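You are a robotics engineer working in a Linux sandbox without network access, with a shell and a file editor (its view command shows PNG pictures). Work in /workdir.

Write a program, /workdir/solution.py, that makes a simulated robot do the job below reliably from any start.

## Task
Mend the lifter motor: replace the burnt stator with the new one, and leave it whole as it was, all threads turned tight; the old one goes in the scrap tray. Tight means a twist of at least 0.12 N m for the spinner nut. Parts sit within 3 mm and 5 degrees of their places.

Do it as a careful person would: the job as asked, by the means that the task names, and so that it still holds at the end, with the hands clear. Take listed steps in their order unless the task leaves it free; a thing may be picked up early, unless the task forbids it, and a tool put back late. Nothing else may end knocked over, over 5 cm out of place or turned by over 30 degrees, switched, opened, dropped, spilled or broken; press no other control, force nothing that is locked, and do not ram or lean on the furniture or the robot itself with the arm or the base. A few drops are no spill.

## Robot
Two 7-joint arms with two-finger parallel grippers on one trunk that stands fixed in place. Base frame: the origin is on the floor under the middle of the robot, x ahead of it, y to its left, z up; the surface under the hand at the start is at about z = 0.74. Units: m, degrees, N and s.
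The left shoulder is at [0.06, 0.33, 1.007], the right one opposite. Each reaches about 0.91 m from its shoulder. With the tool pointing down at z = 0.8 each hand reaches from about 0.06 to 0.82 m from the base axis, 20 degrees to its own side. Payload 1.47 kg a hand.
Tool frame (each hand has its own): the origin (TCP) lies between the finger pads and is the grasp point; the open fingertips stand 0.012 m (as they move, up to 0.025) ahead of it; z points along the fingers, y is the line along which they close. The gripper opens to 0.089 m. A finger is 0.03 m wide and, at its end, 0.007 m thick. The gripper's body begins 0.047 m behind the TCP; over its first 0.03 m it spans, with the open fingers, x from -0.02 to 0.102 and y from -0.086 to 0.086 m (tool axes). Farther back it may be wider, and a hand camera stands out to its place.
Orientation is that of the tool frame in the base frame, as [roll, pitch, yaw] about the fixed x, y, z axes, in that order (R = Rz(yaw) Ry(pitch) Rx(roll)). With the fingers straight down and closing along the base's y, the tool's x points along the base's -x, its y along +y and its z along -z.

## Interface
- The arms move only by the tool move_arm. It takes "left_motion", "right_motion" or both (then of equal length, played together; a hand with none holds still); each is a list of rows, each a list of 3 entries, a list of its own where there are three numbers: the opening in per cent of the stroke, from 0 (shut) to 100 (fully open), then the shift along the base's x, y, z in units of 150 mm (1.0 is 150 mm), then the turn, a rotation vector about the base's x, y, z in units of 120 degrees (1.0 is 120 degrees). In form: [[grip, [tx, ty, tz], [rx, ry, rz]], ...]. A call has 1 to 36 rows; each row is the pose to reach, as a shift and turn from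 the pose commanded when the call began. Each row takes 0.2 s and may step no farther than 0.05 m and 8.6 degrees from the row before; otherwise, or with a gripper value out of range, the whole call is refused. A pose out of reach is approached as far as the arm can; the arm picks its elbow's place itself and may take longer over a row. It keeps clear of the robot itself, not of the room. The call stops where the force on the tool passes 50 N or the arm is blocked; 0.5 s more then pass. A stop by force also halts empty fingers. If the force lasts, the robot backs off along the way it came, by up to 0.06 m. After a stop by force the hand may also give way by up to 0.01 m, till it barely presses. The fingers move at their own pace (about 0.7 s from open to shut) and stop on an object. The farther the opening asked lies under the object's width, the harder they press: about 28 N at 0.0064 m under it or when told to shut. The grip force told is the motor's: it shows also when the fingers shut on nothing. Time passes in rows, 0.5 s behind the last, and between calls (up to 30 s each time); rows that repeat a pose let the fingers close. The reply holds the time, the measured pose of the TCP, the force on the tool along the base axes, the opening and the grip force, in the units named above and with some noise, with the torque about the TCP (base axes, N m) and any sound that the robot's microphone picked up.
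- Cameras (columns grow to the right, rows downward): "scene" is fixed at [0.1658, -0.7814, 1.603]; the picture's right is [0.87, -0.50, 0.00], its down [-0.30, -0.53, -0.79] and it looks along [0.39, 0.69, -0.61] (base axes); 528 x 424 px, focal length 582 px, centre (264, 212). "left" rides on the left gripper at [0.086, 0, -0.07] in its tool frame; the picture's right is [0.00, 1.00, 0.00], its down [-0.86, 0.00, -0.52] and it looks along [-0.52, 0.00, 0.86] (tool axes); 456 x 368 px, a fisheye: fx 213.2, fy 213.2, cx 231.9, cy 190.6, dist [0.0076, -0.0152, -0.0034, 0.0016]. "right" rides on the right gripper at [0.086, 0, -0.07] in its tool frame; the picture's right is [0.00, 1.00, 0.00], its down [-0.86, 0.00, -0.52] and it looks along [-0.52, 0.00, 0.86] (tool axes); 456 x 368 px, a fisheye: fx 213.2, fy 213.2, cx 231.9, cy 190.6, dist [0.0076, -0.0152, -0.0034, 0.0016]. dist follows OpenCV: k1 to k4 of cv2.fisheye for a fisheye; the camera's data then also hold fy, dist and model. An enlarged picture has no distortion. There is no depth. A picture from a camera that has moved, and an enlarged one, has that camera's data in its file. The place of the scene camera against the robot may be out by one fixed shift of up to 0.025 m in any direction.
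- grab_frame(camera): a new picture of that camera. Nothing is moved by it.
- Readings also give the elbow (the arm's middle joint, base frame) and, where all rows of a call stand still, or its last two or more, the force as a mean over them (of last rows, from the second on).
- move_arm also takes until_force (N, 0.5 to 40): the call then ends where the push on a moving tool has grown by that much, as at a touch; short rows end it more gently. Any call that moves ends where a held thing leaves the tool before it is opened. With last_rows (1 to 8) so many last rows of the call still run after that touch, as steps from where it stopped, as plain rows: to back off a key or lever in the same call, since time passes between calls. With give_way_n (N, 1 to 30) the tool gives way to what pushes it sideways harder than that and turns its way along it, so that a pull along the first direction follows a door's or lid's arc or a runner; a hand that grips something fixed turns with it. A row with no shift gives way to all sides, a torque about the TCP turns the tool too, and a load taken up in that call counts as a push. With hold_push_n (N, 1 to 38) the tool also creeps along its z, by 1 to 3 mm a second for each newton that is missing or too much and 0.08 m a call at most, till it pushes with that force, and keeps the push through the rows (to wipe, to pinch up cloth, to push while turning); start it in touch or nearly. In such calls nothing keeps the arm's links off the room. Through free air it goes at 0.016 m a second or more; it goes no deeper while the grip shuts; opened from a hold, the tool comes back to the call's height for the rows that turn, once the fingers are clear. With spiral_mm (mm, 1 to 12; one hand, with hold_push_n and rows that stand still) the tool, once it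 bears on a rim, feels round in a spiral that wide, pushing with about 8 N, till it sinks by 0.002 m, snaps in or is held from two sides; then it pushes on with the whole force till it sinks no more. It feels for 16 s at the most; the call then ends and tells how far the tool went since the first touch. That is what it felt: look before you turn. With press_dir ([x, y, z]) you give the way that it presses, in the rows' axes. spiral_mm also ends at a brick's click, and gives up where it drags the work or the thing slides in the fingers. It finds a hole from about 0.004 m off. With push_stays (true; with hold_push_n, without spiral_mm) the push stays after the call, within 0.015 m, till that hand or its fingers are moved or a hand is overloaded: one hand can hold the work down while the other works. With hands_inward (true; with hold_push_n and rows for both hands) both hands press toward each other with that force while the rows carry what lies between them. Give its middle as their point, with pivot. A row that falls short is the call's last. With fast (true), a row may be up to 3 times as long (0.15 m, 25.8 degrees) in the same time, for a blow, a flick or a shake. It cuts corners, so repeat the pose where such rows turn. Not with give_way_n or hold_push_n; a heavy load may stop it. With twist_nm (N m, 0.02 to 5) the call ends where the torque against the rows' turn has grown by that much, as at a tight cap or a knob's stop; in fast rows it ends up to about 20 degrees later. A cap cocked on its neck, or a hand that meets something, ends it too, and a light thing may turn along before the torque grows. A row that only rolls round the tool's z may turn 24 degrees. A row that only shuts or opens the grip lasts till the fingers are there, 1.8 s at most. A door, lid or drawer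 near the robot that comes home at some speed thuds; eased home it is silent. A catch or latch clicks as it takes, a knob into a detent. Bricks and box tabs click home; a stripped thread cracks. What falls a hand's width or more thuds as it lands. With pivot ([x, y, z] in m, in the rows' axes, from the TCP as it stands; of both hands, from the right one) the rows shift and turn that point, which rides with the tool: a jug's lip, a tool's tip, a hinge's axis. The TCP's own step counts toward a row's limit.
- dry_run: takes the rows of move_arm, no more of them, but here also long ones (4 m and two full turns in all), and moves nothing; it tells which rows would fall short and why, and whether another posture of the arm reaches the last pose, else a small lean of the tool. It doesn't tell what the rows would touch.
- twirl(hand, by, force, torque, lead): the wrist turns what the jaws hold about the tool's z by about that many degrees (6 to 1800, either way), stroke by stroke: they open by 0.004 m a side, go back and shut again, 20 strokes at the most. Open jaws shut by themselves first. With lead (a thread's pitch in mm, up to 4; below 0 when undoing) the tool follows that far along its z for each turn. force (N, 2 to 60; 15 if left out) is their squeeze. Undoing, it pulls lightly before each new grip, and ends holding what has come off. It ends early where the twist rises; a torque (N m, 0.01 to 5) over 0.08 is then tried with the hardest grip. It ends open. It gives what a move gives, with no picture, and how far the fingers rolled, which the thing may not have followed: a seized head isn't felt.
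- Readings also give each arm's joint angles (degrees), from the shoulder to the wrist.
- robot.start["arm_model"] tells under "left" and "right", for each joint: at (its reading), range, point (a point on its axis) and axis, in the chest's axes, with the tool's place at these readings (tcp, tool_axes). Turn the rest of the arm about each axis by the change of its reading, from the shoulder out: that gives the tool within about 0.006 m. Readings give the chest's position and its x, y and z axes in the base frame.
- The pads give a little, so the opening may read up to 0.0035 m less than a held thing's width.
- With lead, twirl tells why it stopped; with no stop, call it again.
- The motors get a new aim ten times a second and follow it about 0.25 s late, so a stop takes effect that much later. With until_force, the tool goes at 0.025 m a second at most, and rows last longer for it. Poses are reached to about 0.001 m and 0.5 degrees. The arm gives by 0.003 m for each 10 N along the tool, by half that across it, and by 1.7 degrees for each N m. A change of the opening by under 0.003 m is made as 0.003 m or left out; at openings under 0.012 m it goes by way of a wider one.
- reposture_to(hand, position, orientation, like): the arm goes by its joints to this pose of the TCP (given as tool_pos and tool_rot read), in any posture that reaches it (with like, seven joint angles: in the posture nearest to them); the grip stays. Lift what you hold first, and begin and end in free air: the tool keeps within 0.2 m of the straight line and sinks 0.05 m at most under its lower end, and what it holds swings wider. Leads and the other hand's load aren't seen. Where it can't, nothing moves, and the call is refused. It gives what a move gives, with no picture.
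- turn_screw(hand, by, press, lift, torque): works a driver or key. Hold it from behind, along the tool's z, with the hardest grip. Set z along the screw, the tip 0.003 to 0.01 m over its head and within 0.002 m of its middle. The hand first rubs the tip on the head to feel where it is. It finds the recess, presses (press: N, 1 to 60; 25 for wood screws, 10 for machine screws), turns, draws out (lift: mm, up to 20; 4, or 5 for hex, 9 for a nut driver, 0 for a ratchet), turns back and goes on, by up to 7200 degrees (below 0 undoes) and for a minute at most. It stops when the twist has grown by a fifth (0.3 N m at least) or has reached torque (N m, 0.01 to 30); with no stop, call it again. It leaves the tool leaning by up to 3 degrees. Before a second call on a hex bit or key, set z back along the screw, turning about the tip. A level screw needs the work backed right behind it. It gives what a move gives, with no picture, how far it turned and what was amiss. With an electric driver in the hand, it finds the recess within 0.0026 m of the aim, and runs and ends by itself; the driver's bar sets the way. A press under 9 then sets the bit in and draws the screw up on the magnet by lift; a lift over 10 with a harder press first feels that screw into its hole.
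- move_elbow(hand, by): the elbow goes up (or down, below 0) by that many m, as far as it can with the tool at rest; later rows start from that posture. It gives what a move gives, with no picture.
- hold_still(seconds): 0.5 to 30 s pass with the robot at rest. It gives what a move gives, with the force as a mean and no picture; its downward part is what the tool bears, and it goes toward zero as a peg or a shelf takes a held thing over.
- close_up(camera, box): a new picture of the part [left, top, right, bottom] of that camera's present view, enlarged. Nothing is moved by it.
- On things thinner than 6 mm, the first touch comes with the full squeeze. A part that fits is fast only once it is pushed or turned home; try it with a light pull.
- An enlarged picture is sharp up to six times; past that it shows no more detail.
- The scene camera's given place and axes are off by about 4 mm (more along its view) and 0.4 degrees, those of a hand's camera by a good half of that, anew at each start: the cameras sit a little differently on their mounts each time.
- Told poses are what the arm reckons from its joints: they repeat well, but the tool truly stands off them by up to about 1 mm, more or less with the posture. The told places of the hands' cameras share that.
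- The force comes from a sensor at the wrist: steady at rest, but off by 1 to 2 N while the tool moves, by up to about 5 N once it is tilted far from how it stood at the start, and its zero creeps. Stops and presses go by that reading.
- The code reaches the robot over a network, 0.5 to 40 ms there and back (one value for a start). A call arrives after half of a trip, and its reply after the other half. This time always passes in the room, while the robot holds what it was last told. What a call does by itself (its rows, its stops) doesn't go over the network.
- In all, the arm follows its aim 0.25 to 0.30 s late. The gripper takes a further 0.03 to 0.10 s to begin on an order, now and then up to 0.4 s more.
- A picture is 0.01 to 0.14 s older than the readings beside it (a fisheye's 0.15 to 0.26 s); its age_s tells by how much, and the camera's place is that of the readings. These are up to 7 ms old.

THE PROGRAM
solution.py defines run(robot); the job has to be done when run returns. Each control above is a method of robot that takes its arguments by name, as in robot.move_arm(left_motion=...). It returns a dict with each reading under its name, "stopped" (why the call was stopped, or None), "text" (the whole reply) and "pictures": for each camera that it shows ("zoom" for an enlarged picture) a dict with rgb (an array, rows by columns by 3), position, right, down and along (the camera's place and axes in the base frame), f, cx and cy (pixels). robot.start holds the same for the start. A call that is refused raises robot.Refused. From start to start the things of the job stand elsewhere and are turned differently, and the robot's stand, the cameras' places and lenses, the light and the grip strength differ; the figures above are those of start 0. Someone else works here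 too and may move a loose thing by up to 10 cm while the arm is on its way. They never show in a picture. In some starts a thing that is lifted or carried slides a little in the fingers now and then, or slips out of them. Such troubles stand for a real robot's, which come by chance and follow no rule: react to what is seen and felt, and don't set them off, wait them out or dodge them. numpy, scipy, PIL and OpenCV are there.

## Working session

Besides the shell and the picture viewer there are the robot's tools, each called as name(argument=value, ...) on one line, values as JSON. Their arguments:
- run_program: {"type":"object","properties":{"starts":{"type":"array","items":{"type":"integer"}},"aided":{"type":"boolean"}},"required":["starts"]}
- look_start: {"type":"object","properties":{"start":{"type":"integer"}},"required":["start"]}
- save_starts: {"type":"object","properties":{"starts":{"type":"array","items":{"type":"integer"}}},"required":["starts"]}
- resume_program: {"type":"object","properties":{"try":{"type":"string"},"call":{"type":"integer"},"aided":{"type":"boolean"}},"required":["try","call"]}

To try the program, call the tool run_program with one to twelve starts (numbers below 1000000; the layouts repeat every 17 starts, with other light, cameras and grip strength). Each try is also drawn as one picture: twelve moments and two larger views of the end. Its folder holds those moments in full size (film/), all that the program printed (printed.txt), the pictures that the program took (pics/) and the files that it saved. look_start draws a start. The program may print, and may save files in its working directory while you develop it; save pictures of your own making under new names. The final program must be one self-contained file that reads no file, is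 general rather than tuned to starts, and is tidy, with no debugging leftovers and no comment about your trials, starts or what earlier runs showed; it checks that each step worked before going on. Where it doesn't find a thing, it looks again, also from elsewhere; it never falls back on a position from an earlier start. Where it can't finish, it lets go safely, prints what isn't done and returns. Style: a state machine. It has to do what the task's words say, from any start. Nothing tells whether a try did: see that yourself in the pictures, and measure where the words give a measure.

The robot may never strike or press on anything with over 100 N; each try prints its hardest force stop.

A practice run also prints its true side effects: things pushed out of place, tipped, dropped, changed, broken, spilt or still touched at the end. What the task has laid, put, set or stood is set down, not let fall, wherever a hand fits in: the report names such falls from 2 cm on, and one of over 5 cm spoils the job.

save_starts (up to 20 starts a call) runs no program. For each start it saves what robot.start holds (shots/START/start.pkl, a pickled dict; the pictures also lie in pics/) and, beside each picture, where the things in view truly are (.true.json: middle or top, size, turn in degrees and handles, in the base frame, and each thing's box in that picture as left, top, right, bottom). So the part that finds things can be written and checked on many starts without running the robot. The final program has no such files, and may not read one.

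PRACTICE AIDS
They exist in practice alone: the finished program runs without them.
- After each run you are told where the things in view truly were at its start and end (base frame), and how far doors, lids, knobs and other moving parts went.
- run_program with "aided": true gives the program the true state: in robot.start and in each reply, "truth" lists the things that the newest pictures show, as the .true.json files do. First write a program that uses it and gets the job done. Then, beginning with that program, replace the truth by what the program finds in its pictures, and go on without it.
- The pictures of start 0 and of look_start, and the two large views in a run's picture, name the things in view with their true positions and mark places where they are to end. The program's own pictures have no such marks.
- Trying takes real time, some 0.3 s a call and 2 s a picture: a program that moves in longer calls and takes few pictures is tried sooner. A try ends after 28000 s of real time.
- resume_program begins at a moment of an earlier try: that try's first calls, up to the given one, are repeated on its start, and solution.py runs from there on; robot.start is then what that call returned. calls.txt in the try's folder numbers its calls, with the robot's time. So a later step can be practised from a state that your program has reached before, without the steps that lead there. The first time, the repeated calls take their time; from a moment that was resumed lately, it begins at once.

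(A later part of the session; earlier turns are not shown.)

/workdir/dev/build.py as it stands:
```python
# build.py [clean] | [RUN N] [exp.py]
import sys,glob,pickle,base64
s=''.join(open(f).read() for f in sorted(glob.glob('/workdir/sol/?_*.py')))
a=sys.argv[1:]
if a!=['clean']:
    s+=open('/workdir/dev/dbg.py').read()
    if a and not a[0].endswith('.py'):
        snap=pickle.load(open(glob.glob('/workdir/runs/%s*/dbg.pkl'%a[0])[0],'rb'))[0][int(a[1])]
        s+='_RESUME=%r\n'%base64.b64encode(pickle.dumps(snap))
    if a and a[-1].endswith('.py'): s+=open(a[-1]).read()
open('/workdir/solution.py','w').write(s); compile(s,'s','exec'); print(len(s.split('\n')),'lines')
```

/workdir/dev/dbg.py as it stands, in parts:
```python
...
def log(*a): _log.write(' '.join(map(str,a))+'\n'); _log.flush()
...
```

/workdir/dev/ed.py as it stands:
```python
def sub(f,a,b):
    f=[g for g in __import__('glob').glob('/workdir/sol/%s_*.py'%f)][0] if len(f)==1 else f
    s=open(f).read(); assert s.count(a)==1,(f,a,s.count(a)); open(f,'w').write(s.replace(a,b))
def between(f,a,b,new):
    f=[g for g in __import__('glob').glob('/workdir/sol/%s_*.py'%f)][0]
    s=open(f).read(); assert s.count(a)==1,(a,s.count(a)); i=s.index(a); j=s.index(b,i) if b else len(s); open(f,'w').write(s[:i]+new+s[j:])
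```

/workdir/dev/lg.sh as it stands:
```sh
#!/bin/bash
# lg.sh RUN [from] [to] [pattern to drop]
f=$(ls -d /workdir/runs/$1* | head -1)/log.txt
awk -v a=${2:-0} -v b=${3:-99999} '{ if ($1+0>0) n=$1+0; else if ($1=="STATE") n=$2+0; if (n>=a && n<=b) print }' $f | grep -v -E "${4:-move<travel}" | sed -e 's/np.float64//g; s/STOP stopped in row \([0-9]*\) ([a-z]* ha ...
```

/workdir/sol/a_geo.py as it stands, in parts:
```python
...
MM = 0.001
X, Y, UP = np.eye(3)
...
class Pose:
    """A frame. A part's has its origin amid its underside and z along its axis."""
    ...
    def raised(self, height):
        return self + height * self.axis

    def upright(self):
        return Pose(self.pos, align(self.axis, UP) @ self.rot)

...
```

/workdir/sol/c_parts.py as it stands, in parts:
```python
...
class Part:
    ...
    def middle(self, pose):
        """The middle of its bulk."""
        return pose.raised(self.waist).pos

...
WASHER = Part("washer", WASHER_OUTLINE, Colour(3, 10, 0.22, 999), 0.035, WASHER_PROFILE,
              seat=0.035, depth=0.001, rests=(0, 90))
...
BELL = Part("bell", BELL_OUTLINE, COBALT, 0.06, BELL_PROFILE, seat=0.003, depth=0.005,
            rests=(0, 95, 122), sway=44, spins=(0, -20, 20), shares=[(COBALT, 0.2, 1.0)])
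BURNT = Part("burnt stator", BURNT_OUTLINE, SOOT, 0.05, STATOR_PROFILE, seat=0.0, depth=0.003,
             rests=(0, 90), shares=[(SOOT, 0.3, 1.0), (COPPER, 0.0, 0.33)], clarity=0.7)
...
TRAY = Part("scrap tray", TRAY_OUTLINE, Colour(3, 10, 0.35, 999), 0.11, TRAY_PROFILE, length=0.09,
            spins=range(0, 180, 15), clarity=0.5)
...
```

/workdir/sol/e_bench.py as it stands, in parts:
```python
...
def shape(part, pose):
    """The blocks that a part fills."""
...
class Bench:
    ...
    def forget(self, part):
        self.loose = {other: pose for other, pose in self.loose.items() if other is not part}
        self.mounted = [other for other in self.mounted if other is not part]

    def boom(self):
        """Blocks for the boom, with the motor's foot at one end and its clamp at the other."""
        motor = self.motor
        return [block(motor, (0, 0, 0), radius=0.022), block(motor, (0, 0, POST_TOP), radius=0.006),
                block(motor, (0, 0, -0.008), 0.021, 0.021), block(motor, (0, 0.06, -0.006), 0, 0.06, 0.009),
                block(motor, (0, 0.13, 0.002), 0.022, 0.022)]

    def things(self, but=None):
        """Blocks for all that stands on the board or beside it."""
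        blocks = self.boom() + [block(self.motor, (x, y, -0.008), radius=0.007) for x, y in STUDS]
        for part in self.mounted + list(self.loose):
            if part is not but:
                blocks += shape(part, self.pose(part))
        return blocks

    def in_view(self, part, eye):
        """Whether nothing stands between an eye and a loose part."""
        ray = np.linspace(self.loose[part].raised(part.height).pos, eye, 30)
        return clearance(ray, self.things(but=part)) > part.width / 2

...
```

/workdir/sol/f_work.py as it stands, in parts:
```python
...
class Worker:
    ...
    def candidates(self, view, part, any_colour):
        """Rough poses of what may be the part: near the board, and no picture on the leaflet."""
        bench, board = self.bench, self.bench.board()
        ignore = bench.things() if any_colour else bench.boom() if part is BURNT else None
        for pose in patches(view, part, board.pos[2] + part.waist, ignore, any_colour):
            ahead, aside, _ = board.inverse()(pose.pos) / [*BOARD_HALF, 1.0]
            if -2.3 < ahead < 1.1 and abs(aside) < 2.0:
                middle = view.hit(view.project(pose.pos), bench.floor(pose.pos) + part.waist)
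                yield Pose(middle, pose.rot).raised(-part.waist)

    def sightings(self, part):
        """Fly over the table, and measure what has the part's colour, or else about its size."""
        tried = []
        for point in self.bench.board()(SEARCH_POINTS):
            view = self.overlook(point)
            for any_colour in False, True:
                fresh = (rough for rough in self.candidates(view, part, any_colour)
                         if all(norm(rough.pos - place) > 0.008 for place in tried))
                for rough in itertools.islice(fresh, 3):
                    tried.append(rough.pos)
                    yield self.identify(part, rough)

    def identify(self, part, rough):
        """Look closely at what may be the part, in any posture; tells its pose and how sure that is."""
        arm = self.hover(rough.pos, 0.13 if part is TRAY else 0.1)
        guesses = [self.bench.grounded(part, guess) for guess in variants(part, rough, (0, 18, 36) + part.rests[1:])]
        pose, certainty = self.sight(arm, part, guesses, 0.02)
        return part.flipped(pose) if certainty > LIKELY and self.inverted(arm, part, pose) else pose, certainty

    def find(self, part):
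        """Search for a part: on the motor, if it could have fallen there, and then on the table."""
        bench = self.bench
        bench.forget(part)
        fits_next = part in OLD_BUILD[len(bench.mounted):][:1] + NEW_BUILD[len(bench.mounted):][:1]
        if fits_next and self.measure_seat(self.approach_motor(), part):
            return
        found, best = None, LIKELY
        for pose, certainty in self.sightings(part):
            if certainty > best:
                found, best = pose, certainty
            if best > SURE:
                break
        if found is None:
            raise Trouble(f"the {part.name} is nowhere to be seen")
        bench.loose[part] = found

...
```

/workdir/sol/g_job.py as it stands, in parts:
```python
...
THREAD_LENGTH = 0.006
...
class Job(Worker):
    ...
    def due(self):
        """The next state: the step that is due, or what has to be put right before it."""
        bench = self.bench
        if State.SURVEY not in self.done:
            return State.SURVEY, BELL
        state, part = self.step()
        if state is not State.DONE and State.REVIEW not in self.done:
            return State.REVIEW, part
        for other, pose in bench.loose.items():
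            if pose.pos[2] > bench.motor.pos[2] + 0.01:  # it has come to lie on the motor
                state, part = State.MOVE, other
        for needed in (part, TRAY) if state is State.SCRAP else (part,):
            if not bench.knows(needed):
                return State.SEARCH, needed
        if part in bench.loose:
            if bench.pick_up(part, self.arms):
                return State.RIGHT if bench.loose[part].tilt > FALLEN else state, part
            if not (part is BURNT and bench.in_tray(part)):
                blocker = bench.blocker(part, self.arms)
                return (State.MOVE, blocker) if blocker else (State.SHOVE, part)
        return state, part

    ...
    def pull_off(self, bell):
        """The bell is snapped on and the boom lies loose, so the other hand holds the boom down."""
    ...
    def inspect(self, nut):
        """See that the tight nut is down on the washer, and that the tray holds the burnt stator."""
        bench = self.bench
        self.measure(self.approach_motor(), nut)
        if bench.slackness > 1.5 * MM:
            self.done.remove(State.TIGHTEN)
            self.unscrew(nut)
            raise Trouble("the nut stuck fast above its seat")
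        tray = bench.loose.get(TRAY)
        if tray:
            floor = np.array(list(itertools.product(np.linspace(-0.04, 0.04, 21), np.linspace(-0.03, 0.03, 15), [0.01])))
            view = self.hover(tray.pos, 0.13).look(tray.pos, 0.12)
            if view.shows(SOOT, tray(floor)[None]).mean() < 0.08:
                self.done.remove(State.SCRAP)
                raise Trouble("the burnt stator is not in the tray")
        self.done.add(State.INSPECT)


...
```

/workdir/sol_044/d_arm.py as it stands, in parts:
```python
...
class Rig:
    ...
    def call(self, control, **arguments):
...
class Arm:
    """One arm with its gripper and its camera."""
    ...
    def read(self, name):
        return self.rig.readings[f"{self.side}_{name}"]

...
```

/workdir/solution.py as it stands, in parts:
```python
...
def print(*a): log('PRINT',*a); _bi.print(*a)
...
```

```bash
cd /workdir && for r in 401 409; do echo == $r; grep -E "STATE|FOUND|PRINT| state|FIT (sight|find)" runs/049_start$r/log.txt | cut -c1-170 | head -70; done
```

```text
== 401
STATE 0 SURVEY bell t 0.0
  9 FIT find_motor bell 0.43 [0.691  0.0795 0.7805] tilt 0.0 yaw -0.0 moved [13.7  0.2  0.5] 
  11 FIT find_motor board 0.95 [0.6919 0.0786 0.7746] tilt 0.0 yaw -0.0 moved [ 0.9 -0.9 -2.9] 
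 state 20 REVIEW spinner nut t 32.8
  FOUND new stator [ 0.6638 -0.0507  0.7518] tilt 0 0.77/0.77/0.92*/0.94 was None 
  FOUND scrap tray [0.7821 0.1145 0.7538] tilt 0 0.73*/0.73*/0.72/0.70 was None 
STATE 32 UNSCREW spinner nut t 49.2
 state 61 REVIEW washer t 239.1
  FOUND new stator [ 0.664  -0.051   0.7522] tilt 0 0.79/0.79/0.90*/0.90 was [-0.  0. -0.] 
STATE 70 LIFT_OFF washer t 252.7
 state 84 REVIEW propeller t 285.6
  FOUND washer [0.6009 0.2005 0.7568] tilt 0 0.87/0.87/1.00*/1.00 was [-1. -0. -2.] 
STATE 94 LIFT_OFF propeller t 296.7
 state 108 REVIEW bell t 328.1
  FOUND new stator [ 0.664  -0.0511  0.7523] tilt 0 0.74/0.74/0.89*/0.90 was [ 0.  0. -0.] 
  FOUND washer [0.601  0.2    0.7542] tilt 0 1.00*/1.00*/1.00/1.00 was [-0.  0.  3.] 
  FOUND propeller [0.6912 0.2697 0.754 ] tilt 0 0.86*/0.86* was [-0.  0.  0.] 
STATE 151 PULL_OFF bell t 386.8
 state 175 REVIEW burnt stator t 440.5
  FOUND washer [0.6013 0.2    0.7536] tilt 0 0.95*/0.95*/1.00/1.00 was [-0. -0.  1.] 
  FOUND propeller [0.6917 0.2699 0.7534] tilt 0 0.87*/0.87* was [-0. -0.  1.] 
STATE 188 SCRAP burnt stator t 455.8
 state 203 REVIEW new stator t 483.6
  FOUND new stator [ 0.6642 -0.0508  0.7523] tilt 0 0.84/0.84/0.90*/0.92 was [-0. -0. -0.] 
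  FOUND washer [0.6011 0.2    0.7536] tilt 0 1.00*/1.00*/1.00/1.00 was [0. 0. 0.] 
STATE 272 FIT new stator t 579.4
 state 290 REVIEW bell t 609.1
  FOUND washer [0.6012 0.2001 0.7542] tilt 0 1.00*/1.00*/1.00/1.00 was [-0. -0. -1.] 
  FOUND propeller [0.6916 0.2699 0.7541] tilt 0 0.71*/0.71* was None 
STATE 306 FIT bell t 625.2
 state 322 REVIEW bell t 652.7
  FOUND washer [0.7959 0.083  0.7683] tilt 95 0.29*/0.29*/0.26/0.32 was [-195.  117.  -14.] 
  FOUND propeller [0.6915 0.2697 0.7538] tilt 0 0.82*/0.82* was [0. 0. 0.] 
STATE 402 SNAP bell t 758.1
 state 408 REVIEW propeller t 770.4
  FOUND propeller [0.6916 0.2695 0.755 ] tilt 0 0.61*/0.61* was [-0.  0. -1.] 
STATE 420 FIT propeller t 785.0
 state 442 REVIEW washer t 819.8
STATE 444 SHOVE washer t 824.6
PRINT Setback while trying to push the washer into the open: no hand has room to push it.
 state 444 REVIEW washer t 824.6
  FOUND washer [0.6017 0.2    0.7539] tilt 0 0.99*/0.99*/1.00/1.00 was None 
STATE 457 FIT washer t 840.7
 state 474 REVIEW spinner nut t 871.9
STATE 476 FIT spinner nut t 875.9
 state 495 REVIEW spinner nut t 952.8
STATE 497 TIGHTEN spinner nut t 955.0
 state 511 REVIEW spinner nut t 1075.2
STATE 514 INSPECT spinner nut t 1078.9
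PRINT The motor is mended, and the burnt stator lies in the scrap tray.
== 409
STATE 0 SURVEY bell t 0.0
  9 FIT find_motor bell 0.49 [0.7421 0.1784 0.78  ] tilt 0.0 yaw 0.2 moved [16.3  2.6 -0. ] 
  11 FIT find_motor board 0.96 [0.7425 0.1782 0.7738] tilt 0.0 yaw 179.8 moved [ 0.5 -0.2 -3.1] 
 state 20 REVIEW spinner nut t 33.9
  FOUND new stator [0.7093 0.1028 0.7521] tilt 0 0.95*/0.95*/0.95/0.95 was None 
  FOUND scrap tray [ 0.7511 -0.0538  0.7498] tilt 10 0.37/0.37/0.55/0.66* was None 
STATE 31 UNSCREW spinner nut t 46.1
 state 61 REVIEW washer t 242.0
STATE 63 LIFT_OFF washer t 246.8
 state 76 REVIEW propeller t 274.6
STATE 78 LIFT_OFF propeller t 276.7
 state 92 REVIEW bell t 306.1
  FOUND propeller [0.6316 0.279  0.7521] tilt 0 0.88*/0.88* was [-1.  0.  0.] 
STATE 113 PULL_OFF bell t 335.6
 state 137 REVIEW burnt stator t 389.6
  FOUND propeller [0.6314 0.2791 0.7534] tilt 0 0.91*/0.91* was [ 0. -0. -1.] 
STATE 156 SCRAP burnt stator t 417.2
 state 172 REVIEW new stator t 450.8
  FOUND propeller [0.6317 0.2789 0.7531] tilt 0 0.86*/0.86* was [-0.  0.  0.] 
STATE 191 FIT new stator t 478.2
 state 209 REVIEW bell t 506.6
  FOUND propeller [0.632  0.2791 0.7523] tilt 0 0.88*/0.88* was [-0. -0.  1.] 
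STATE 227 FIT bell t 530.1
 state 245 REVIEW bell t 559.1
  FOUND propeller [0.6318 0.2787 0.7525] tilt 0 0.89*/0.89* was [ 0.  0. -0.] 
STATE 266 SNAP bell t 587.5
 state 272 REVIEW propeller t 599.8
  FOUND propeller [0.6318 0.279  0.7527] tilt 0 0.89*/0.89* was [ 0. -0. -0.] 
STATE 296 FIT propeller t 632.2
 state 318 REVIEW washer t 666.5
STATE 320 FIT washer t 671.3
 state 338 REVIEW spinner nut t 702.1
STATE 340 FIT spinner nut t 704.7
 state 359 REVIEW spinner nut t 780.5
STATE 361 TIGHTEN spinner nut t 782.7
 state 375 REVIEW spinner nut t 902.8
STATE 378 INSPECT spinner nut t 906.7
PRINT Setback while trying to inspect the work: the nut stuck fast above its seat.
 state 411 REVIEW spinner nut t 1110.5
STATE 413 FIT spinner nut t 1115.7
PRINT Setback while trying to fit the spinner nut: the spinner nut is no longer where it was.
 state 419 REVIEW spinner nut t 1126.0
  FOUND spinner nut [0.6423 0.1524 0.7517] tilt 0 1.00*/1.00*/1.00/1.00 was None 
STATE 427 FIT spinner nut t 1134.6
 state 446 REVIEW spinner nut t 1214.2
STATE 448 TIGHTEN spinner nut t 1216.3
 state 461 REVIEW spinner nut t 1334.0
STATE 464 INSPECT spinner nut t 1338.3
PRINT The motor is mended, and the burnt stator lies in the scrap tray.
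```

```bash
cd /workdir && grep -n -E "PULL_OFF" runs/049_start410/log.txt; n=$(grep -E "^STATE.*PULL_OFF" runs/049_start410/log.txt | head -1 | awk '{print $2}'); W=330 dev/lg.sh 049_start410 $n $((n+24)); echo; n=$(grep -E "^STATE.*PULL_OFF" runs/049_start411/log.txt | head -1 | awk '{print $2}'); W=330 dev/lg.sh 049_start411 $((n+5)) $((n+20))
```

```text
108:STATE 95 PULL_OFF bell t 320.9
STATE 95 PULL_OFF bell t 320.9
 97 FIT measure_motor bell 0.84 [0.6895 0.0795 0.7805] tilt 0.1 yaw 0.2 moved [-0.6 -0.6 -0.3] 
 98 grip<pull_off<_run_code L 4 [0.6897, 0.1645, 0.8699] [150.1, 0.0, 0.2] J7 -14.2 E1.20 F [-0.46, -0.68, -0.49] g 0.0 
 99 move<pull_off<_run_code L 4 [0.6892, 0.1636, 0.87] [150.1, 0.0, 0.2] J7 -14.2 E1.20 F [-0.18, -0.57, -0.75] g 0.0 
 100 feel<lower<pull_off L 20 [0.6893, 0.1637, 0.8047] [150.1, 0.0, 0.2] J7 -18.3 E1.18 F [-0.47, -0.65, -0.7] g 0.0 {'uf': 6} 
 101 feel<pull_off<_run_code L 13 [0.69, 0.1641, 0.7951] [150.1, 0.1, 0.2] J7 -18.9 E1.18 F [-0.5, -0.4, 0.3] g 0.0 {'uf': 4} TOUCH10
 102 pull_off<_run_code<_run_module_as_main L 4 [0.6906, 0.1645, 0.7947] [149.9, -0.2, 0.2] J7 -19.2 E1.17 F [-5.81, 1.95, 12.48] g 0.0 
 PLAN bell (64.0, 'right', 'head', 30, 'lean', 45, 'off', -17, 'turn', 0.0)
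 104 FIT measure_motor bell 1.00 [0.6896 0.0816 0.7806] tilt 0.4 yaw 0.0 moved [0. 2.1 0.2] 
 105 move<reach<pull_off R 4 [0.6825, 0.0771, 0.8699] [-180.0, -45.1, 30.3] J7 -0.3 E1.19 F [0.1, 0.47, 1.92] g 0.052 
 106 feel<reach<pull_off R 26 [0.6825, 0.0771, 0.8126] [-179.9, -45.1, 30.3] J7 -0.2 E1.16 F [0.15, 0.58, 1.93] g 0.052 {'uf': 4} 
 107 grip<grasp<pull_off R 4 [0.6822, 0.0771, 0.813] [-180.0, -45.1, 30.3] J7 -0.2 E1.16 F [-0.99, -0.82, 1.99] g 0.042 
 108 feel<pull_off<_run_code R 21 [0.6851, 0.0811, 0.8249] [-179.8, -46.1, 30.3] J7 -0.2 E1.17 F [-1.0, 0.4, 7.0] g 0.042 {'uf': 35} STOP stopped in row 9 (left hand): the force on the tool passed its limit at 50 N (the readings are from after the stop); the commanded pose is now the measured one ['heard: pop', 'stops so far: 1,
 109 feel<lift<pull_off R 6 [0.6836, 0.0774, 0.8228] [180.0, -45.1, 30.3] J7 -0.2 E1.17 F [0.07, 0.5, 1.36] g 0.042 {'uf': 8} ['stops so far: 1, the hardest at 50 N']
 110 move<lift<pull_off R 9 [0.6851, 0.0813, 0.8696] [-179.9, -45.6, 30.6] J7 -0.4 E1.19 F [0.2, 0.5, 1.33] g 0.042 ['stops so far: 1, the hardest at 50 N']
 111 move<pull_off<_run_code L 5 [0.6916, 0.2008, 0.855] [149.9, -0.3, 0.3] J7 -18.0 E1.20 F [-0.51, -0.77, -0.41] g 0.0 ['stops so far: 1, the hardest at 50 N']
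 114 feel<lower<set_down R 11 [0.5931, 0.2256, 0.808] [179.8, -45.1, 45.6] J7 -1.2 E1.14 F [0.11, 0.5, 1.14] g 0.042 {'uf': 6} ['stops so far: 1, the hardest at 50 N']
 115 FIT measure_hold bell 0.85 [0.5992 0.2312 0.7757] tilt 1.0 yaw 15.1 moved [-0.1 -0.2 -0. ] 
 HOLD bell True 0.80*/0.80 0.80*/0.85 shift [0.1 0. 0.1] turn 0.0 
 116 feel<set_down<park R 25 [0.5937, 0.2257, 0.7867] [179.8, -45.1, 45.6] J7 -1.1 E1.13 F [0.3, 0.5, 2.2] g 0.042 {'uf': 3} STOP stopped in row 18 (right hand): the force on the tool change ['stops so far: 1, the hardest at 50 N']
 117 grip<release<set_down R 4 [0.5937, 0.2257, 0.7868] [179.8, -45.1, 45.6] J7 -1.1 E1.13 F [0.19, 0.5, 1.68] g 0.052 ['stops so far: 1, the hardest at 50 N']
 118 move<set_down<park R 5 [0.5932, 0.2256, 0.8436] [179.8, -45.0, 45.6] J7 -1.0 E1.16 F [0.1, 0.44, 1.69] g 0.052 ['stops so far: 1, the hardest at 50 N']
 state 118 REVIEW burnt stator t 371.1

 102 feel<lower<pull_off L 20 [0.6894, 0.1638, 0.8045] [149.9, -0.1, 0.1] J7 -18.9 E1.18 F [-0.32, -0.53, 0.03] g 0.0 {'uf': 6} 
 103 feel<pull_off<_run_code L 13 [0.6893, 0.1636, 0.7951] [149.9, -0.1, 0.1] J7 -19.5 E1.18 F [-0.6, -1.1, 0.8] g 0.0 {'uf': 4} TOUCH10
 104 pull_off<_run_code<_run_module_as_main L 4 [0.6901, 0.1641, 0.7944] [149.6, -0.4, -0.1] J7 -20.0 E1.17 F [-5.29, 0.0, 11.91] g 0.0 
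 PLAN bell (64.0, 'right', 'head', 30, 'lean', 45, 'off', -17, 'turn', 0.0)
 106 FIT measure_motor bell 1.00 [0.6905 0.0808 0.7805] tilt 0.2 yaw 0.2 moved [ 1.3 0.6 -0. ] 
 107 move<reach<pull_off R 4 [0.6832, 0.0771, 0.8701] [-180.0, -44.8, 30.2] J7 -0.9 E1.19 F [0.62, -0.28, 0.02] g 0.0521 
 108 feel<reach<pull_off R 26 [0.6832, 0.0769, 0.8132] [-180.0, -44.8, 30.2] J7 -0.8 E1.17 F [0.5, -0.16, 0.23] g 0.0521 {'uf': 4} 
 109 grip<grasp<pull_off R 4 [0.6832, 0.0764, 0.8131] [-180.0, -45.0, 30.2] J7 -0.9 E1.17 F [1.15, 0.06, 0.25] g 0.042 
 110 feel<pull_off<_run_code R 21 [0.6836, 0.0764, 0.8269] [180.0, -44.9, 30.2] J7 -0.9 E1.17 F [0.55, -0.4, -0.44] g 0.042 {'uf': 35} ['heard: pop']
 111 feel<lift<pull_off R 6 [0.6829, 0.0762, 0.8344] [180.0, -44.9, 30.2] J7 -0.8 E1.18 F [0.52, -0.24, -0.39] g 0.042 {'uf': 8} 
 112 move<lift<pull_off R 8 [0.6828, 0.0767, 0.8693] [180.0, -44.9, 30.2] J7 -0.7 E1.19 F [0.55, -0.14, -0.27] g 0.042 
 113 move<pull_off<_run_code L 5 [0.6889, 0.2003, 0.8462] [149.9, -0.1, 0.1] J7 -18.9 E1.20 F [-0.49, -0.48, 0.14] g 0.0 
 114 move<pull_off<_run_code L 4 [0.6899, 0.1995, 0.8544] [149.9, -0.1, 0.1] J7 -18.2 E1.20 F [-0.46, -0.69, -0.25] g 0.0 
 117 feel<lower<set_down R 11 [0.5853, 0.2449, 0.8084] [179.9, -45.0, 45.1] J7 0.9 E1.14 F [0.42, -0.41, -0.32] g 0.042 {'uf': 6} 
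```

```bash
cd /workdir && cat sol/a_geo.py sol/d_arm.py
```

```text
"""Mend the lifter motor: strip it, swap the burnt stator for the new one, build it up again.

The job is a state machine (class Job). Every thing is measured by fitting its outline to
enlarged pictures of the hands' cameras, just before it is touched and again once it is held.
Lengths are in metres (the parts' drawings in millimetres), angles in degrees.
"""
import itertools
from collections import Counter, namedtuple
from contextlib import suppress
from copy import copy
from enum import Enum

import cv2
import numpy as np
from scipy.spatial.transform import Rotation

MM = 0.001
X, Y, UP = np.eye(3)


class Trouble(Exception):
    """A step did not work out; its state may be tried again."""


# ----------------------------------------------------------------------------- geometry

def norm(vectors):
    return np.linalg.norm(vectors, axis=-1)


def unit(vectors):
    return vectors / (norm(vectors)[..., None] + 1e-12)


def wrap(angle, period=360.0):
    return (angle + period / 2) % period - period / 2


def toward(angle):
    """The level unit vector(s) with that azimuth."""
    angle = np.radians(angle)
    return np.stack([np.cos(angle), np.sin(angle), 0.0 * angle], axis=-1)


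def azimuth(vector):
    return np.degrees(np.arctan2(vector[1], vector[0]))


def angle_between(a, b):
    return np.degrees(np.arctan2(norm(np.cross(a, b)), a @ b))


def turn(vector):
    """The rotation matrix of a rotation vector."""
    return Rotation.from_rotvec(vector, degrees=True).as_matrix()


def turn_of(matrix):
    return Rotation.from_matrix(matrix).as_rotvec(degrees=True)


def align(a, b):
    """The smallest rotation that takes direction a to direction b."""
    pivot = np.cross(a, b)
    return turn(angle_between(a, b) * (unit(pivot) if norm(pivot) > 1e-9 else X))


class Pose:
    """A frame. A part's has its origin amid its underside and z along its axis."""

    def __init__(self, pos, rot=np.eye(3)):
        self.pos = np.array(pos, float)
        self.rot = rot

    def __call__(self, points):
        return self.pos + np.asarray(points) @ self.rot.T

    def __matmul__(self, other):
        return Pose(self(other.pos), self.rot @ other.rot)

    def __add__(self, shift):
        return Pose(self.pos + shift, self.rot)

    def inverse(self):
        return Pose(-self.rot.T @ self.pos, self.rot.T)

    def raised(self, height):
        return self + height * self.axis

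    def upright(self):
        return Pose(self.pos, align(self.axis, UP) @ self.rot)

    @property
    def axis(self):
        return self.rot[:, 2]

    @property
    def tilt(self):
        return angle_between(self.axis, UP)

    @property
    def yaw(self):
        return azimuth(self.upright().rot[:, 0])



# An obstacle: all that lies under a rectangle, widened by radius. top is the rectangle's frame.
Block = namedtuple("Block", "top half_x half_y radius")


def block(frame, middle, half_x=0.0, half_y=0.0, radius=0.0):
    return Block(frame @ Pose(middle), half_x, half_y, radius)


def gaps(points, obstacle):
    """How far points are beside a block, and how far above it."""
    local = obstacle.top.inverse()(points)
    beside = np.maximum(np.abs(local[..., :2]) - [obstacle.half_x, obstacle.half_y], 0.0)
    return norm(beside) - obstacle.radius, local[..., 2]


def clearance(points, blocks):
    """The least distance from the blocks; heights are known well, so they count tenfold."""
    return min(np.maximum(beside, 10 * above).min()
               for beside, above in (gaps(points, obstacle) for obstacle in blocks))


def covered(points, eye, blocks):
    """Whether an eye sees one of the blocks in the direction of each point."""
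    rays = points + np.linspace(-0.02, 0.16, 10)[:, None, None] * (eye - points)
    return np.any([(beside < 0.004) & (above < 0.002)
                   for beside, above in (gaps(rays, obstacle) for obstacle in blocks)], axis=(0, 1))

# ----------------------------------------------------------------------------- the robot

STROKE = 0.0889
SETTLING_ROWS = 3
FINGER_HALF_WIDTH = 0.015


def fingertip(gap):
    """How far the fingertips stand ahead of the TCP; they swing on 55 mm links."""
    return np.sqrt(0.055 ** 2 - (gap / 2 - 0.009) ** 2) - 0.030


def hand_skin(gap):
    """Points on the fingers, knuckles, body and camera of a gripper, in the tool's frame."""
    tip, inner = fingertip(gap), gap / 2
    boxes = [((-0.015, inner, tip - 0.02), (0.015, inner + 0.0075, tip), 0.006),
             ((-0.015, inner, -0.035), (0.015, inner + 0.015, tip - 0.02), 0.01),
             ((-0.02, 0, -0.077), (0.02, 0.05 + 0.4 * gap, -0.035), 0.014),
             ((-0.072, 0, -0.15), (0.04, 0.06, -0.095), 0.02),
             ((0.02, 0, -0.12), (0.11, 0.022, -0.047), 0.02)]
    half = np.array([point for low, high, pitch in boxes for point in itertools.product(
        *(np.linspace(a, b, int(np.ceil((b - a) / pitch)) + 1) for a, b in zip(low, high)))])
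    return np.concatenate([half, half * [1, -1, 1]])


def tool_rot(heading, lean=0.0):
    """Fingers down and the camera's side toward heading; lean tips the fingers that way."""
    return turn(heading * UP) @ turn(-lean * Y) @ np.diag([1.0, -1.0, -1.0])


def heading_of(rot):
    return azimuth(rot[:, 1]) + 90.0


class Rig:
    """The robot's controls, and its latest readings."""

    def __init__(self, robot):
        self.robot = robot
        self.readings = robot.start
        self.heard = ""

    def call(self, control, **arguments):
        try:
            reply = getattr(self.robot, control)(**arguments)
        except self.robot.Refused as refusal:
            raise Trouble(f"{control} was refused: {refusal}") from refusal
        self.heard += str(reply.get("heard", ""))
        if "left_tool_pos" in reply:
            self.readings = reply
        return reply


class Arm:
    """One arm with its gripper and its camera."""

    def __init__(self, rig, side):
        self.rig, self.side = rig, side
        start = rig.robot.start
        chest = Pose(start["chest position"], np.array(start["chest axes"]).T)
        model = start["arm_model"][side]
        self.shoulder = chest(model["point"][0])
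        self.roll_sense = -np.sign(np.dot(model["axis"][6], model["tool_axes"][2]))
        self.home = Pose(self.shoulder * [1, 1.09, 0] + [0.42, 0, 1.0], tool_rot(0, 15))
        self.posture = [*self.read("joint angles")[:6], 0.0]
        self.cramped = False
        self.aim = self.pose
        self.opening = self.gap
        self.lens = start["pictures"][side]
        lens_axes = np.array([self.lens[name] for name in ("right", "down", "along")]).T
        self.mount = self.pose.inverse() @ Pose(self.lens["position"], lens_axes)
        self.told_mounts = [self.mount.pos]
        self.balance = np.ones(3)

    def read(self, name):
        return self.rig.readings[f"{self.side}_{name}"]

    @property
    def pose(self):
        rot = Rotation.from_euler("xyz", self.read("tool_rot"), degrees=True).as_matrix()
        return Pose(self.read("tool_pos"), rot)

    @property
    def gap(self):
        return self.read("finger_gap")

    @property
    def last_joint(self):
        return self.roll_sense * self.read("joint angles")[6]

    @property
    def load(self):
        """The weight that hangs on the tool."""
        return -self.rig.readings.get(f"{self.side}_mean force", self.read("wrist_force"))[2]

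    def holds(self, width):
        return self.opening == 0 and -3.5 * MM < self.gap - width < 2.5 * MM

    def outward(self, point):
        return azimuth(point - self.shoulder)

    def roll(self, pose):
        """Heading from the outward direction, which is about the last joint's angle."""
        return wrap(heading_of(pose.rot) - self.outward(pose.pos))

    def slack(self, pose):
        """How much farther the arm could stretch at that pose."""
        wrist = pose.raised(-0.247).pos - self.shoulder
        across = norm(np.cross(wrist, pose.axis)) - 0.076
        return 0.649 - np.hypot(wrist @ pose.axis, across)

    def is_at(self, pose, shift, swing):
        reached = self.pose
        return norm(reached.pos - pose.pos) < shift and norm(turn_of(reached.rot @ pose.rot.T)) < swing

    def path(self, goal, step):
        """Poses on the straight way to goal, rolling the way that the last joint allows."""
        start, joint = self.aim, self.last_joint
        first = self.outward(start.pos) + joint + wrap(self.roll(start) - joint)
        swing = self.outward(goal.pos) + self.roll(goal) - first
        if abs(wrap(swing)) < 2.0:
            swing = wrap(swing)
        bend = turn_of(turn(-swing * UP) @ goal.rot @ start.rot.T)
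        shift = goal.pos - start.pos
        count = int(np.ceil(max(norm(shift) / step, (abs(swing) + norm(bend)) / 8.0, 1.0)))
        poses = [Pose(start.pos + part * shift, turn(part * swing * UP) @ turn(part * bend) @ start.rot)
                 for part in np.arange(1, count + 1) / count]
        calls = int(np.ceil(max(count / 32, (abs(swing) + norm(bend)) / 160)))
        return np.array_split(np.array(poses, object), calls)

    def play(self, poses, **options):
        """One call of move_arm; keeps track of the commanded pose, which rows start from."""
        start = self.aim
        rows = [[100.0 * min(self.opening / STROKE, 1.0), ((pose.pos - start.pos) / 0.15).tolist(),
                 (turn_of(pose.rot @ start.rot.T) / 120.0).tolist()] for pose in poses]
        rows += rows[-1:] * SETTLING_ROWS
        reply = self.rig.call("move_arm", **{f"{self.side}_motion": rows}, **options)
        goal = poses[-1]
        if reply["stopped"]:
            way = unit(goal.pos - start.pos)
            goal = goal + ((self.pose.pos - goal.pos) @ way) * way
        if not self.is_at(goal, 2.5 * MM, 1.5):
            self.aim = self.pose
        else:
            self.aim = goal if options else goal + 0.3 * (self.pose.pos - goal.pos)
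        self.cramped |= abs(wrap(self.roll(self.aim) - self.last_joint)) > 90  # the wrist has turned over
        return reply

    def move(self, goal, step=0.04):
        """Move through free air."""
        if norm(goal.pos - self.aim.pos) < 0.3 * MM and norm(turn_of(goal.rot @ self.aim.rot.T)) < 0.3:
            return
        shortfalls = 0
        while shortfalls < 2:
            poses, *later = self.path(goal, step)
            stopped = self.play(poses)["stopped"]
            if stopped:
                raise Trouble(f"the {self.side} arm {stopped}")
            if not self.is_at(poses[-1], 4 * MM, 3.0):
                shortfalls += 1
            elif not later:
                return
        self.cramped = True
        raise Trouble(f"the {self.side} arm fell short of its goal")

    def relax(self):
        """Go home in a posture like the first one, which leaves all joints room."""
        with suppress(Trouble):
            self.move(Pose([*self.aim.pos[:2], self.home.pos[2]], self.aim.rot))
        angles = Rotation.from_matrix(self.home.rot).as_euler("xyz", degrees=True)
        self.rig.call("reposture_to", hand=self.side, position=self.home.pos.tolist(),
                      orientation=angles.tolist(), like=self.posture)
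        self.aim, self.cramped = self.pose, False

    def feel(self, goal, force, step=1.5 * MM):
        """Creep to goal; tells whether something stopped the hand on the way."""
        return any(self.play(poses, until_force=force)["stopped"] for poses in self.path(goal, step))

    def press(self, force):
        """Push along the fingers for a moment, and ease off again."""
        for push in (force, 1):
            self.play([self.aim] * 5, hold_push_n=push)
            self.aim = self.pose

    def grip(self, opening):
        self.opening = opening
        self.play([self.aim])

    def twirl(self, **arguments):
        reply = self.rig.call("twirl", hand=self.side, **arguments)
        self.aim = self.pose
        self.opening = 0.0 if self.read("grasp_force") > 5 else self.gap
        return reply

    def calibrate(self):
        """Correct the camera's place on the hand by what it sees of the fingers."""
        view = self.look(self.pose(fingertip(self.gap) * UP), 0.12)
        outline, spread = finger_outline(self.gap), np.array([3 * MM] * 3 + [0] * 3)
        guesses = [view.tool + shift * unit(view.tool.pos - view.eye) for shift in (-3 * MM, 0, 3 * MM)]
        fit = match(outline, view, guesses, 6 * MM, spread)
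        if fit.support < 0.5:
            raise Trouble(f"the {self.side} camera does not see its fingers")
        self.mount += -view.tool.inverse()(fit.pose.pos)

    def look(self, point, field):
        """An enlarged picture about a point, showing a square of that width there."""
        ray = (self.pose @ self.mount).inverse()(point)
        off_axis = np.radians(angle_between(ray, UP))
        pixel = [self.lens["cx"], self.lens["cy"]] + self.lens["f"] * off_axis * unit(ray[:2])
        size = np.array(self.lens["rgb"].shape[1::-1])
        half = int(np.clip(self.lens["f"] * np.arctan(field / 2 / norm(ray)), 36, size.min() / 2))
        middle = np.clip(np.round(pixel), half, size - half)
        box = [int(value) for value in np.append(middle - half, middle + half)]
        picture = self.rig.call("close_up", camera=self.side, box=box)["pictures"]["zoom"]
        # The camera's told place is steadier than the tool's, so the tool is placed from it.
        told = self.pose
        self.told_mounts.append(told.inverse()(picture["position"]))
        tool = Pose(picture["position"] - told.rot @ np.mean(self.told_mounts, axis=0), told.rot)
        return View(picture, tool(self.mount.pos), tool, self.balance)
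```

```bash
cd /workdir && tail -25 dev/dbg.py | cut -c1-220; ls dev; cat runs/049_start410/calls.txt | sed -n 100,112p | cut -c1-200
```

```text
        if _R: log(' ',_N[0],'BEVEL',part.name,'%.2f'%_R[-1].support,'true tilt',_T.get(_TN[part.name],{}).get('tilt'))
        return r
    j.inverted=iv
    _rg=Bench.righting
    def rg(self,part,arms):
        p=_rg(self,part,arms); t=p and self.loose[part]@p.grip; log('  RIGHTING',part.name,p and (round(p.cost),p.arm.side,'head',round(heading_of(t.rot)),'lean',round(angle_between(t.axis,-UP)*np.sign(t.rot[2,0])),'to t
    Bench.righting=rg
    _mh=j.measure_hold
    def mh():
        a=j.hold.pose; r=_mh(); b=j.hold.pose; log('  HOLD',j.hold.part.name,r,_L[0],'shift',np.round((b.pos-a.pos)/MM,1),'turn %.1f'%angle_between(a.axis,b.axis),_err(j.hold.part,j.hold.arm.pose@b)); return r
    j.measure_hold=mh
    _fd=j.find
    def fd(part):
        a=j.bench.loose.get(part); _fd(part); b=j.bench.pose(part); log('  FOUND',part.name,b.pos,'tilt %.0f'%b.tilt,_L[0],'was',a and np.round((a.pos-b.pos)/MM),_err(part,b))
    j.find=fd
    _plan=Bench.plan
    def plan(self,part,*a,**k):
        p=_plan(self,part,*a,**k); log('  PLAN',part.name,p and (float(round(p.cost,1)),p.arm.side,'head',round(heading_of((self.pose(part)@p.grip).rot)),'lean',round(angle_between(p.grip.axis,-UP)),'off',round(p.grip.in
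    Bench.plan=plan
    j.handlers[State.SEARCH]=j.find; j.handlers={s:wrapped(s,f) for s,f in j.handlers.items()}
    try: _EXPERIMENT(j) if _EXPERIMENT else j.run()
    except BaseException: print(_tb.format_exc()[-1500:])
    log('END',_N[0],j.rig.readings['time'])
    _pk.dump((_SNAP,_FITS),open('dbg.pkl','wb'))
_RESUME=None; _EXPERIMENT=None
base.py
bell.pkl
build.py
calib.py
collect.py
cover.pkl
dbg.py
drops.py
drops2.py
e1.py
e2.py
e3.py
e4.py
e5.py
e6.py
e7.py
e8.py
ed.py
ev.py
ev2.py
ev2s.py
ev3.py
ev4.py
exp_nut.py
fing.py
handov.py
last.py
lay.py
lg.sh
meas.py
mont.py
off.py
prof.py
scan.py
t2.py
t3.py
t4.py
t5.py
t_base.py
t_bell.py
t_bell2.py
t_lean.py
t_odd.py
t_patch.py
t_right.py
t_right2.py
t_shares.py
t_sight.py
t_spots.py
util.py
vw.py
x1.py
x2.py
x_drag.py
x_look.py
x_tip.py
100 331.7 s move_arm
101 334.2 s move_arm
102 335.6 s move_arm
103 339.3 s move_arm
104 339.4 s close_up
105 340.8 s move_arm
106 346.5 s move_arm
107 348.2 s move_arm
108 350.4 s move_arm
109 352.1 s move_arm
110 354.4 s move_arm
111 355.9 s move_arm
112 358.8 s move_arm
```

```bash
cd /workdir && cat > dev/x_pull.py <<'E'
def _EXPERIMENT(j):
    feel=Arm.feel
    def f(self,goal,force,step=1.5*MM):
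        if force!=35: return feel(self,goal,force,step)
        a0=self.aim
        for k in range(1,15):
            self.aim=a0+(k-1)*MM*UP if k>1 else a0
            rows=[[0,[0,0,MM/0.15],[0,0,0]]]*4
            r=self.rig.call('move_arm',**{self.side+'_motion':rows})
            log('PULL',k,'L',r['left_mean force'],r['left_tool_pos'],'R',r['right_mean force'],r['right_tool_pos'],r.get('heard'),r['stopped'])
            if r.get('heard'): break
        self.aim=self.pose
    Arm.feel=f
    j.pull_off(BELL)
E
python dev/build.py 049_start410 95 dev/x_pull.py
```

```text
1961 lines
```

resume_program(try="049_start410", call=95)

```text
start 410: the program ran to its end; ended at 377 s after 28 calls; force stops 0; side effects: none; picture: runs/050_start410/film.png
truly, at the start (base frame, m): new stator middle [0.689, -0.028, 0.761], turned -99.0 degrees; lifter propeller middle [0.69, 0.08, 0.808], turned -90.0 degrees; propeller washer middle [0.69, 0.08, 0.816], turned -90.0 degrees; motor bell middle [0.69, 0.08, 0.804], turned -90.0 degrees; spinner nut middle [0.69, 0.08, 0.832], turned -90.0 degrees; scrap tray top [0.784, 0.0, 0.758], turned -147.0 degrees; motor boom middle [0.69, 0.146, 0.774], turned -90.0 degrees; motor repair board middle [0.69, 0.08, 0.755], turned -90.0 degrees; orange crew t-shirt middle [0.449, -0.5, 0.77], its own corners (two of the hem, then the upper outer ends) [[0.371, -0.479, 0.742], [0.437, -0.529, 0.745], [0.436, -0.586, 0.741], [0.393, -0.411, 0.741]], the middle of its top edge [0.547, -0.525, 0.749], 18% lying open
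truly, at the end (base frame, m): new stator middle [0.689, -0.028, 0.761], turned -99.0 degrees; lifter propeller middle [0.651, 0.03, 0.759], turned -89.0 degrees; propeller washer middle [0.601, -0.05, 0.757], turned -102.0 degrees; motor bell middle [0.6, 0.23, 0.777], turned -75.0 degrees; spinner nut middle [0.611, 0.01, 0.766], turned 27.0 degrees; burnt stator middle [0.691, 0.08, 0.785], turned -90.0 degrees; scrap tray top [0.784, 0.0, 0.758], turned -147.0 degrees; motor boom middle [0.691, 0.146, 0.774], turned -90.0 degrees; motor repair board middle [0.69, 0.08, 0.755], turned -90.0 degrees; scrap tray middle [0.784, 0.0, 0.766], turned -147.0 degrees; motor repair leaflet middle [0.963, 0.008, 0.873], turned -87.0 degrees; video plug middle [0.503, 0.708, 0.746], turned 90.0 degrees
```

```bash
cd /workdir && grep "^PULL" runs/050_start410/log.txt | cut -c1-200
```

```text
PULL 1 L [-5.22, 0.37, 12.11] [0.6915, 0.1641, 0.7945] R [-1.07, -1.39, 1.79] [0.6824, 0.0768, 0.8134] None None
PULL 2 L [-5.31, 0.38, 12.23] [0.6915, 0.1641, 0.7946] R [-0.71, -1.5, -0.3] [0.6825, 0.0768, 0.8134] None None
PULL 3 L [-5.38, 0.39, 12.37] [0.6916, 0.1641, 0.7946] R [-0.55, -1.66, -2.79] [0.6826, 0.0768, 0.8135] None None
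PULL 4 L [-5.26, 0.41, 12.58] [0.6919, 0.1642, 0.7948] R [-0.06, -1.66, -5.43] [0.6832, 0.077, 0.8136] None None
PULL 5 L [-3.66, 0.58, 11.15] [0.6921, 0.1643, 0.7947] R [-2.63, -3.08, 3.49] [0.684, 0.0782, 0.8233] pop None
```

```bash
cd /workdir && cp -r sol sol_049 && cat > /tmp/e.py <<'E'
exec(open('dev/ed.py').read())
sub('f','''        ignore = bench.things() if any_colour else bench.boom() if part is BURNT else None
''','''        ignore = bench.things() if any_colour else bench.lookalikes(part)
''')
sub('f','''    def sightings(self, part):
        """Fly over the table, and measure what has the part's colour, or else about its size."""
        tried = []
''','''    def sightings(self, part, last_seen):
        """Look where the part was last; then fly over the table for its colour, or else its size."""
        tried = []
        if last_seen:
            yield self.identify(part, Pose(part.middle(last_seen), last_seen.upright().rot).raised(-part.waist))
''')
sub('f','''        bench = self.bench
        bench.forget(part)
        fits_next''','''        bench = self.bench
        last_seen = bench.loose.get(part)
        bench.forget(part)
        fits_next''')
sub('f','''in self.sightings(part):''','''in self.sightings(part, last_seen):''')
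sub('e','''    def in_view(self, part, eye):''','''    def lookalikes(self, part):
        """Blocks for the things that have a part's colour."""
        if part is WASHER and TRAY in self.loose:
            return shape(TRAY, self.loose[TRAY])
        return self.boom() if part is BURNT else []

    def in_view(self, part, eye):''')
sub('g','''bench.slackness > 1.5 * MM''','''bench.slackness > THREAD_LENGTH / 2''')
E
python /tmp/e.py && python dev/build.py && grep -h "SEAT spinner" runs/049_start4*/log.txt | awk '{print $5,$7,$9}' | tr '\n' ';' | cut -c1-2500
```

```text
1955 lines
True 0.97 0.1;True 0.98 2.7;True 0.91 5.8;True 0.92 4.4;True 0.97 4.1;True 0.97 1.0;True 0.97 0.4;True 0.96 0.3;True 0.98 3.1;True 0.92 5.7;True 0.97 4.3;True 0.97 4.5;True 0.97 1.3;True 0.96 0.5;True 0.96 0.5;True 0.97 3.0;True 0.95 5.6;True 0.72 1.5;True 0.99 4.0;True 0.97 1.1;True 0.97 0.3;True 0.97 0.6;True 0.97 3.4;True 0.97 5.1;True 0.97 4.8;True 0.95 4.2;True 0.97 0.9;True 0.97 0.2;True 0.95 0.7;True 0.95 3.2;True 0.96 5.4;True 0.97 3.7;True 0.97 4.7;True 0.97 0.9;True 0.99 0.3;True 0.93 0.2;True 0.96 3.0;True 0.95 5.1;True 0.97 4.0;True 0.96 3.7;True 0.95 1.2;True 0.91 -0.0;True 0.95 -0.3;True 0.95 2.6;True 0.98 5.7;True 0.96 4.4;True 0.97 3.4;True 0.97 0.9;True 0.97 -0.0;True 0.97 0.2;True 0.97 3.1;True 0.97 5.1;False 0.40 3.0;True 0.93 3.9;True 0.97 3.8;True 0.97 1.0;True 0.98 0.0;True 0.97 0.0;True 0.98 2.7;True 0.95 5.4;True 0.93 6.4;True 0.95 3.9;True 0.97 0.8;True 0.98 0.1;True 0.92 1.1;True 0.91 3.7;True 0.91 5.3;True 0.96 4.3;True 0.91 4.9;True 0.93 2.3;True 0.90 1.8;True 0.91 1.0;True 0.95 3.9;True 0.92 5.3;False 0.15 -1.5;True 0.93 4.6;True 0.93 4.3;True 0.96 2.1;True 0.93 1.5;True 0.97 0.3;True 0.96 3.4;True 0.97 5.6;True 0.97 4.4;True 0.95 4.5;True 0.96 1.3;True 0.93 0.8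;True 0.94 0.2;True 0.96 2.7;True 0.88 5.7;True 0.93 4.4;True 0.91 3.6;True 0.94 0.8;True 0.91 0.0;
```

```bash
cd /workdir && python dev/build.py clean && (python -m pyflakes solution.py; python -m pycodestyle --max-line-length=120 solution.py) 2>&1 | head -20; awk 'length>115 {print FILENAME": "FNR": "length}' sol/*.py; python - <<'E'
import ast,re,collections
s=open('/workdir/solution.py').read()
t=ast.parse(s)
names=collections.Counter(re.findall(r'[A-Za-z_][A-Za-z_0-9]*',s))
defs=set()
for n in ast.walk(t):
    if isinstance(n,(ast.FunctionDef,ast.ClassDef)): defs.add(n.name)
    if isinstance(n,ast.Name) and isinstance(n.ctx,ast.Store): defs.add(n.id)
    if isinstance(n,ast.Attribute) and isinstance(n.ctx,ast.Store): defs.add(n.attr)
    if isinstance(n,ast.arg): defs.add(n.arg)
print([d for d in defs if names[d]<2])
E
grep -n -i -E "trial|earlier run|debug|start [0-9]|truth|open\(" solution.py
```

```text
1854 lines
python3.13: No module named pyflakes
python3.13: No module named pycodestyle
sol/e_bench.py: 219: 116
sol/f_work.py: 161: 117
sol/f_work.py: 289: 117
sol/g_job.py: 325: 121
['__matmul__', 'UNDER', '__call__', '__add__']
```

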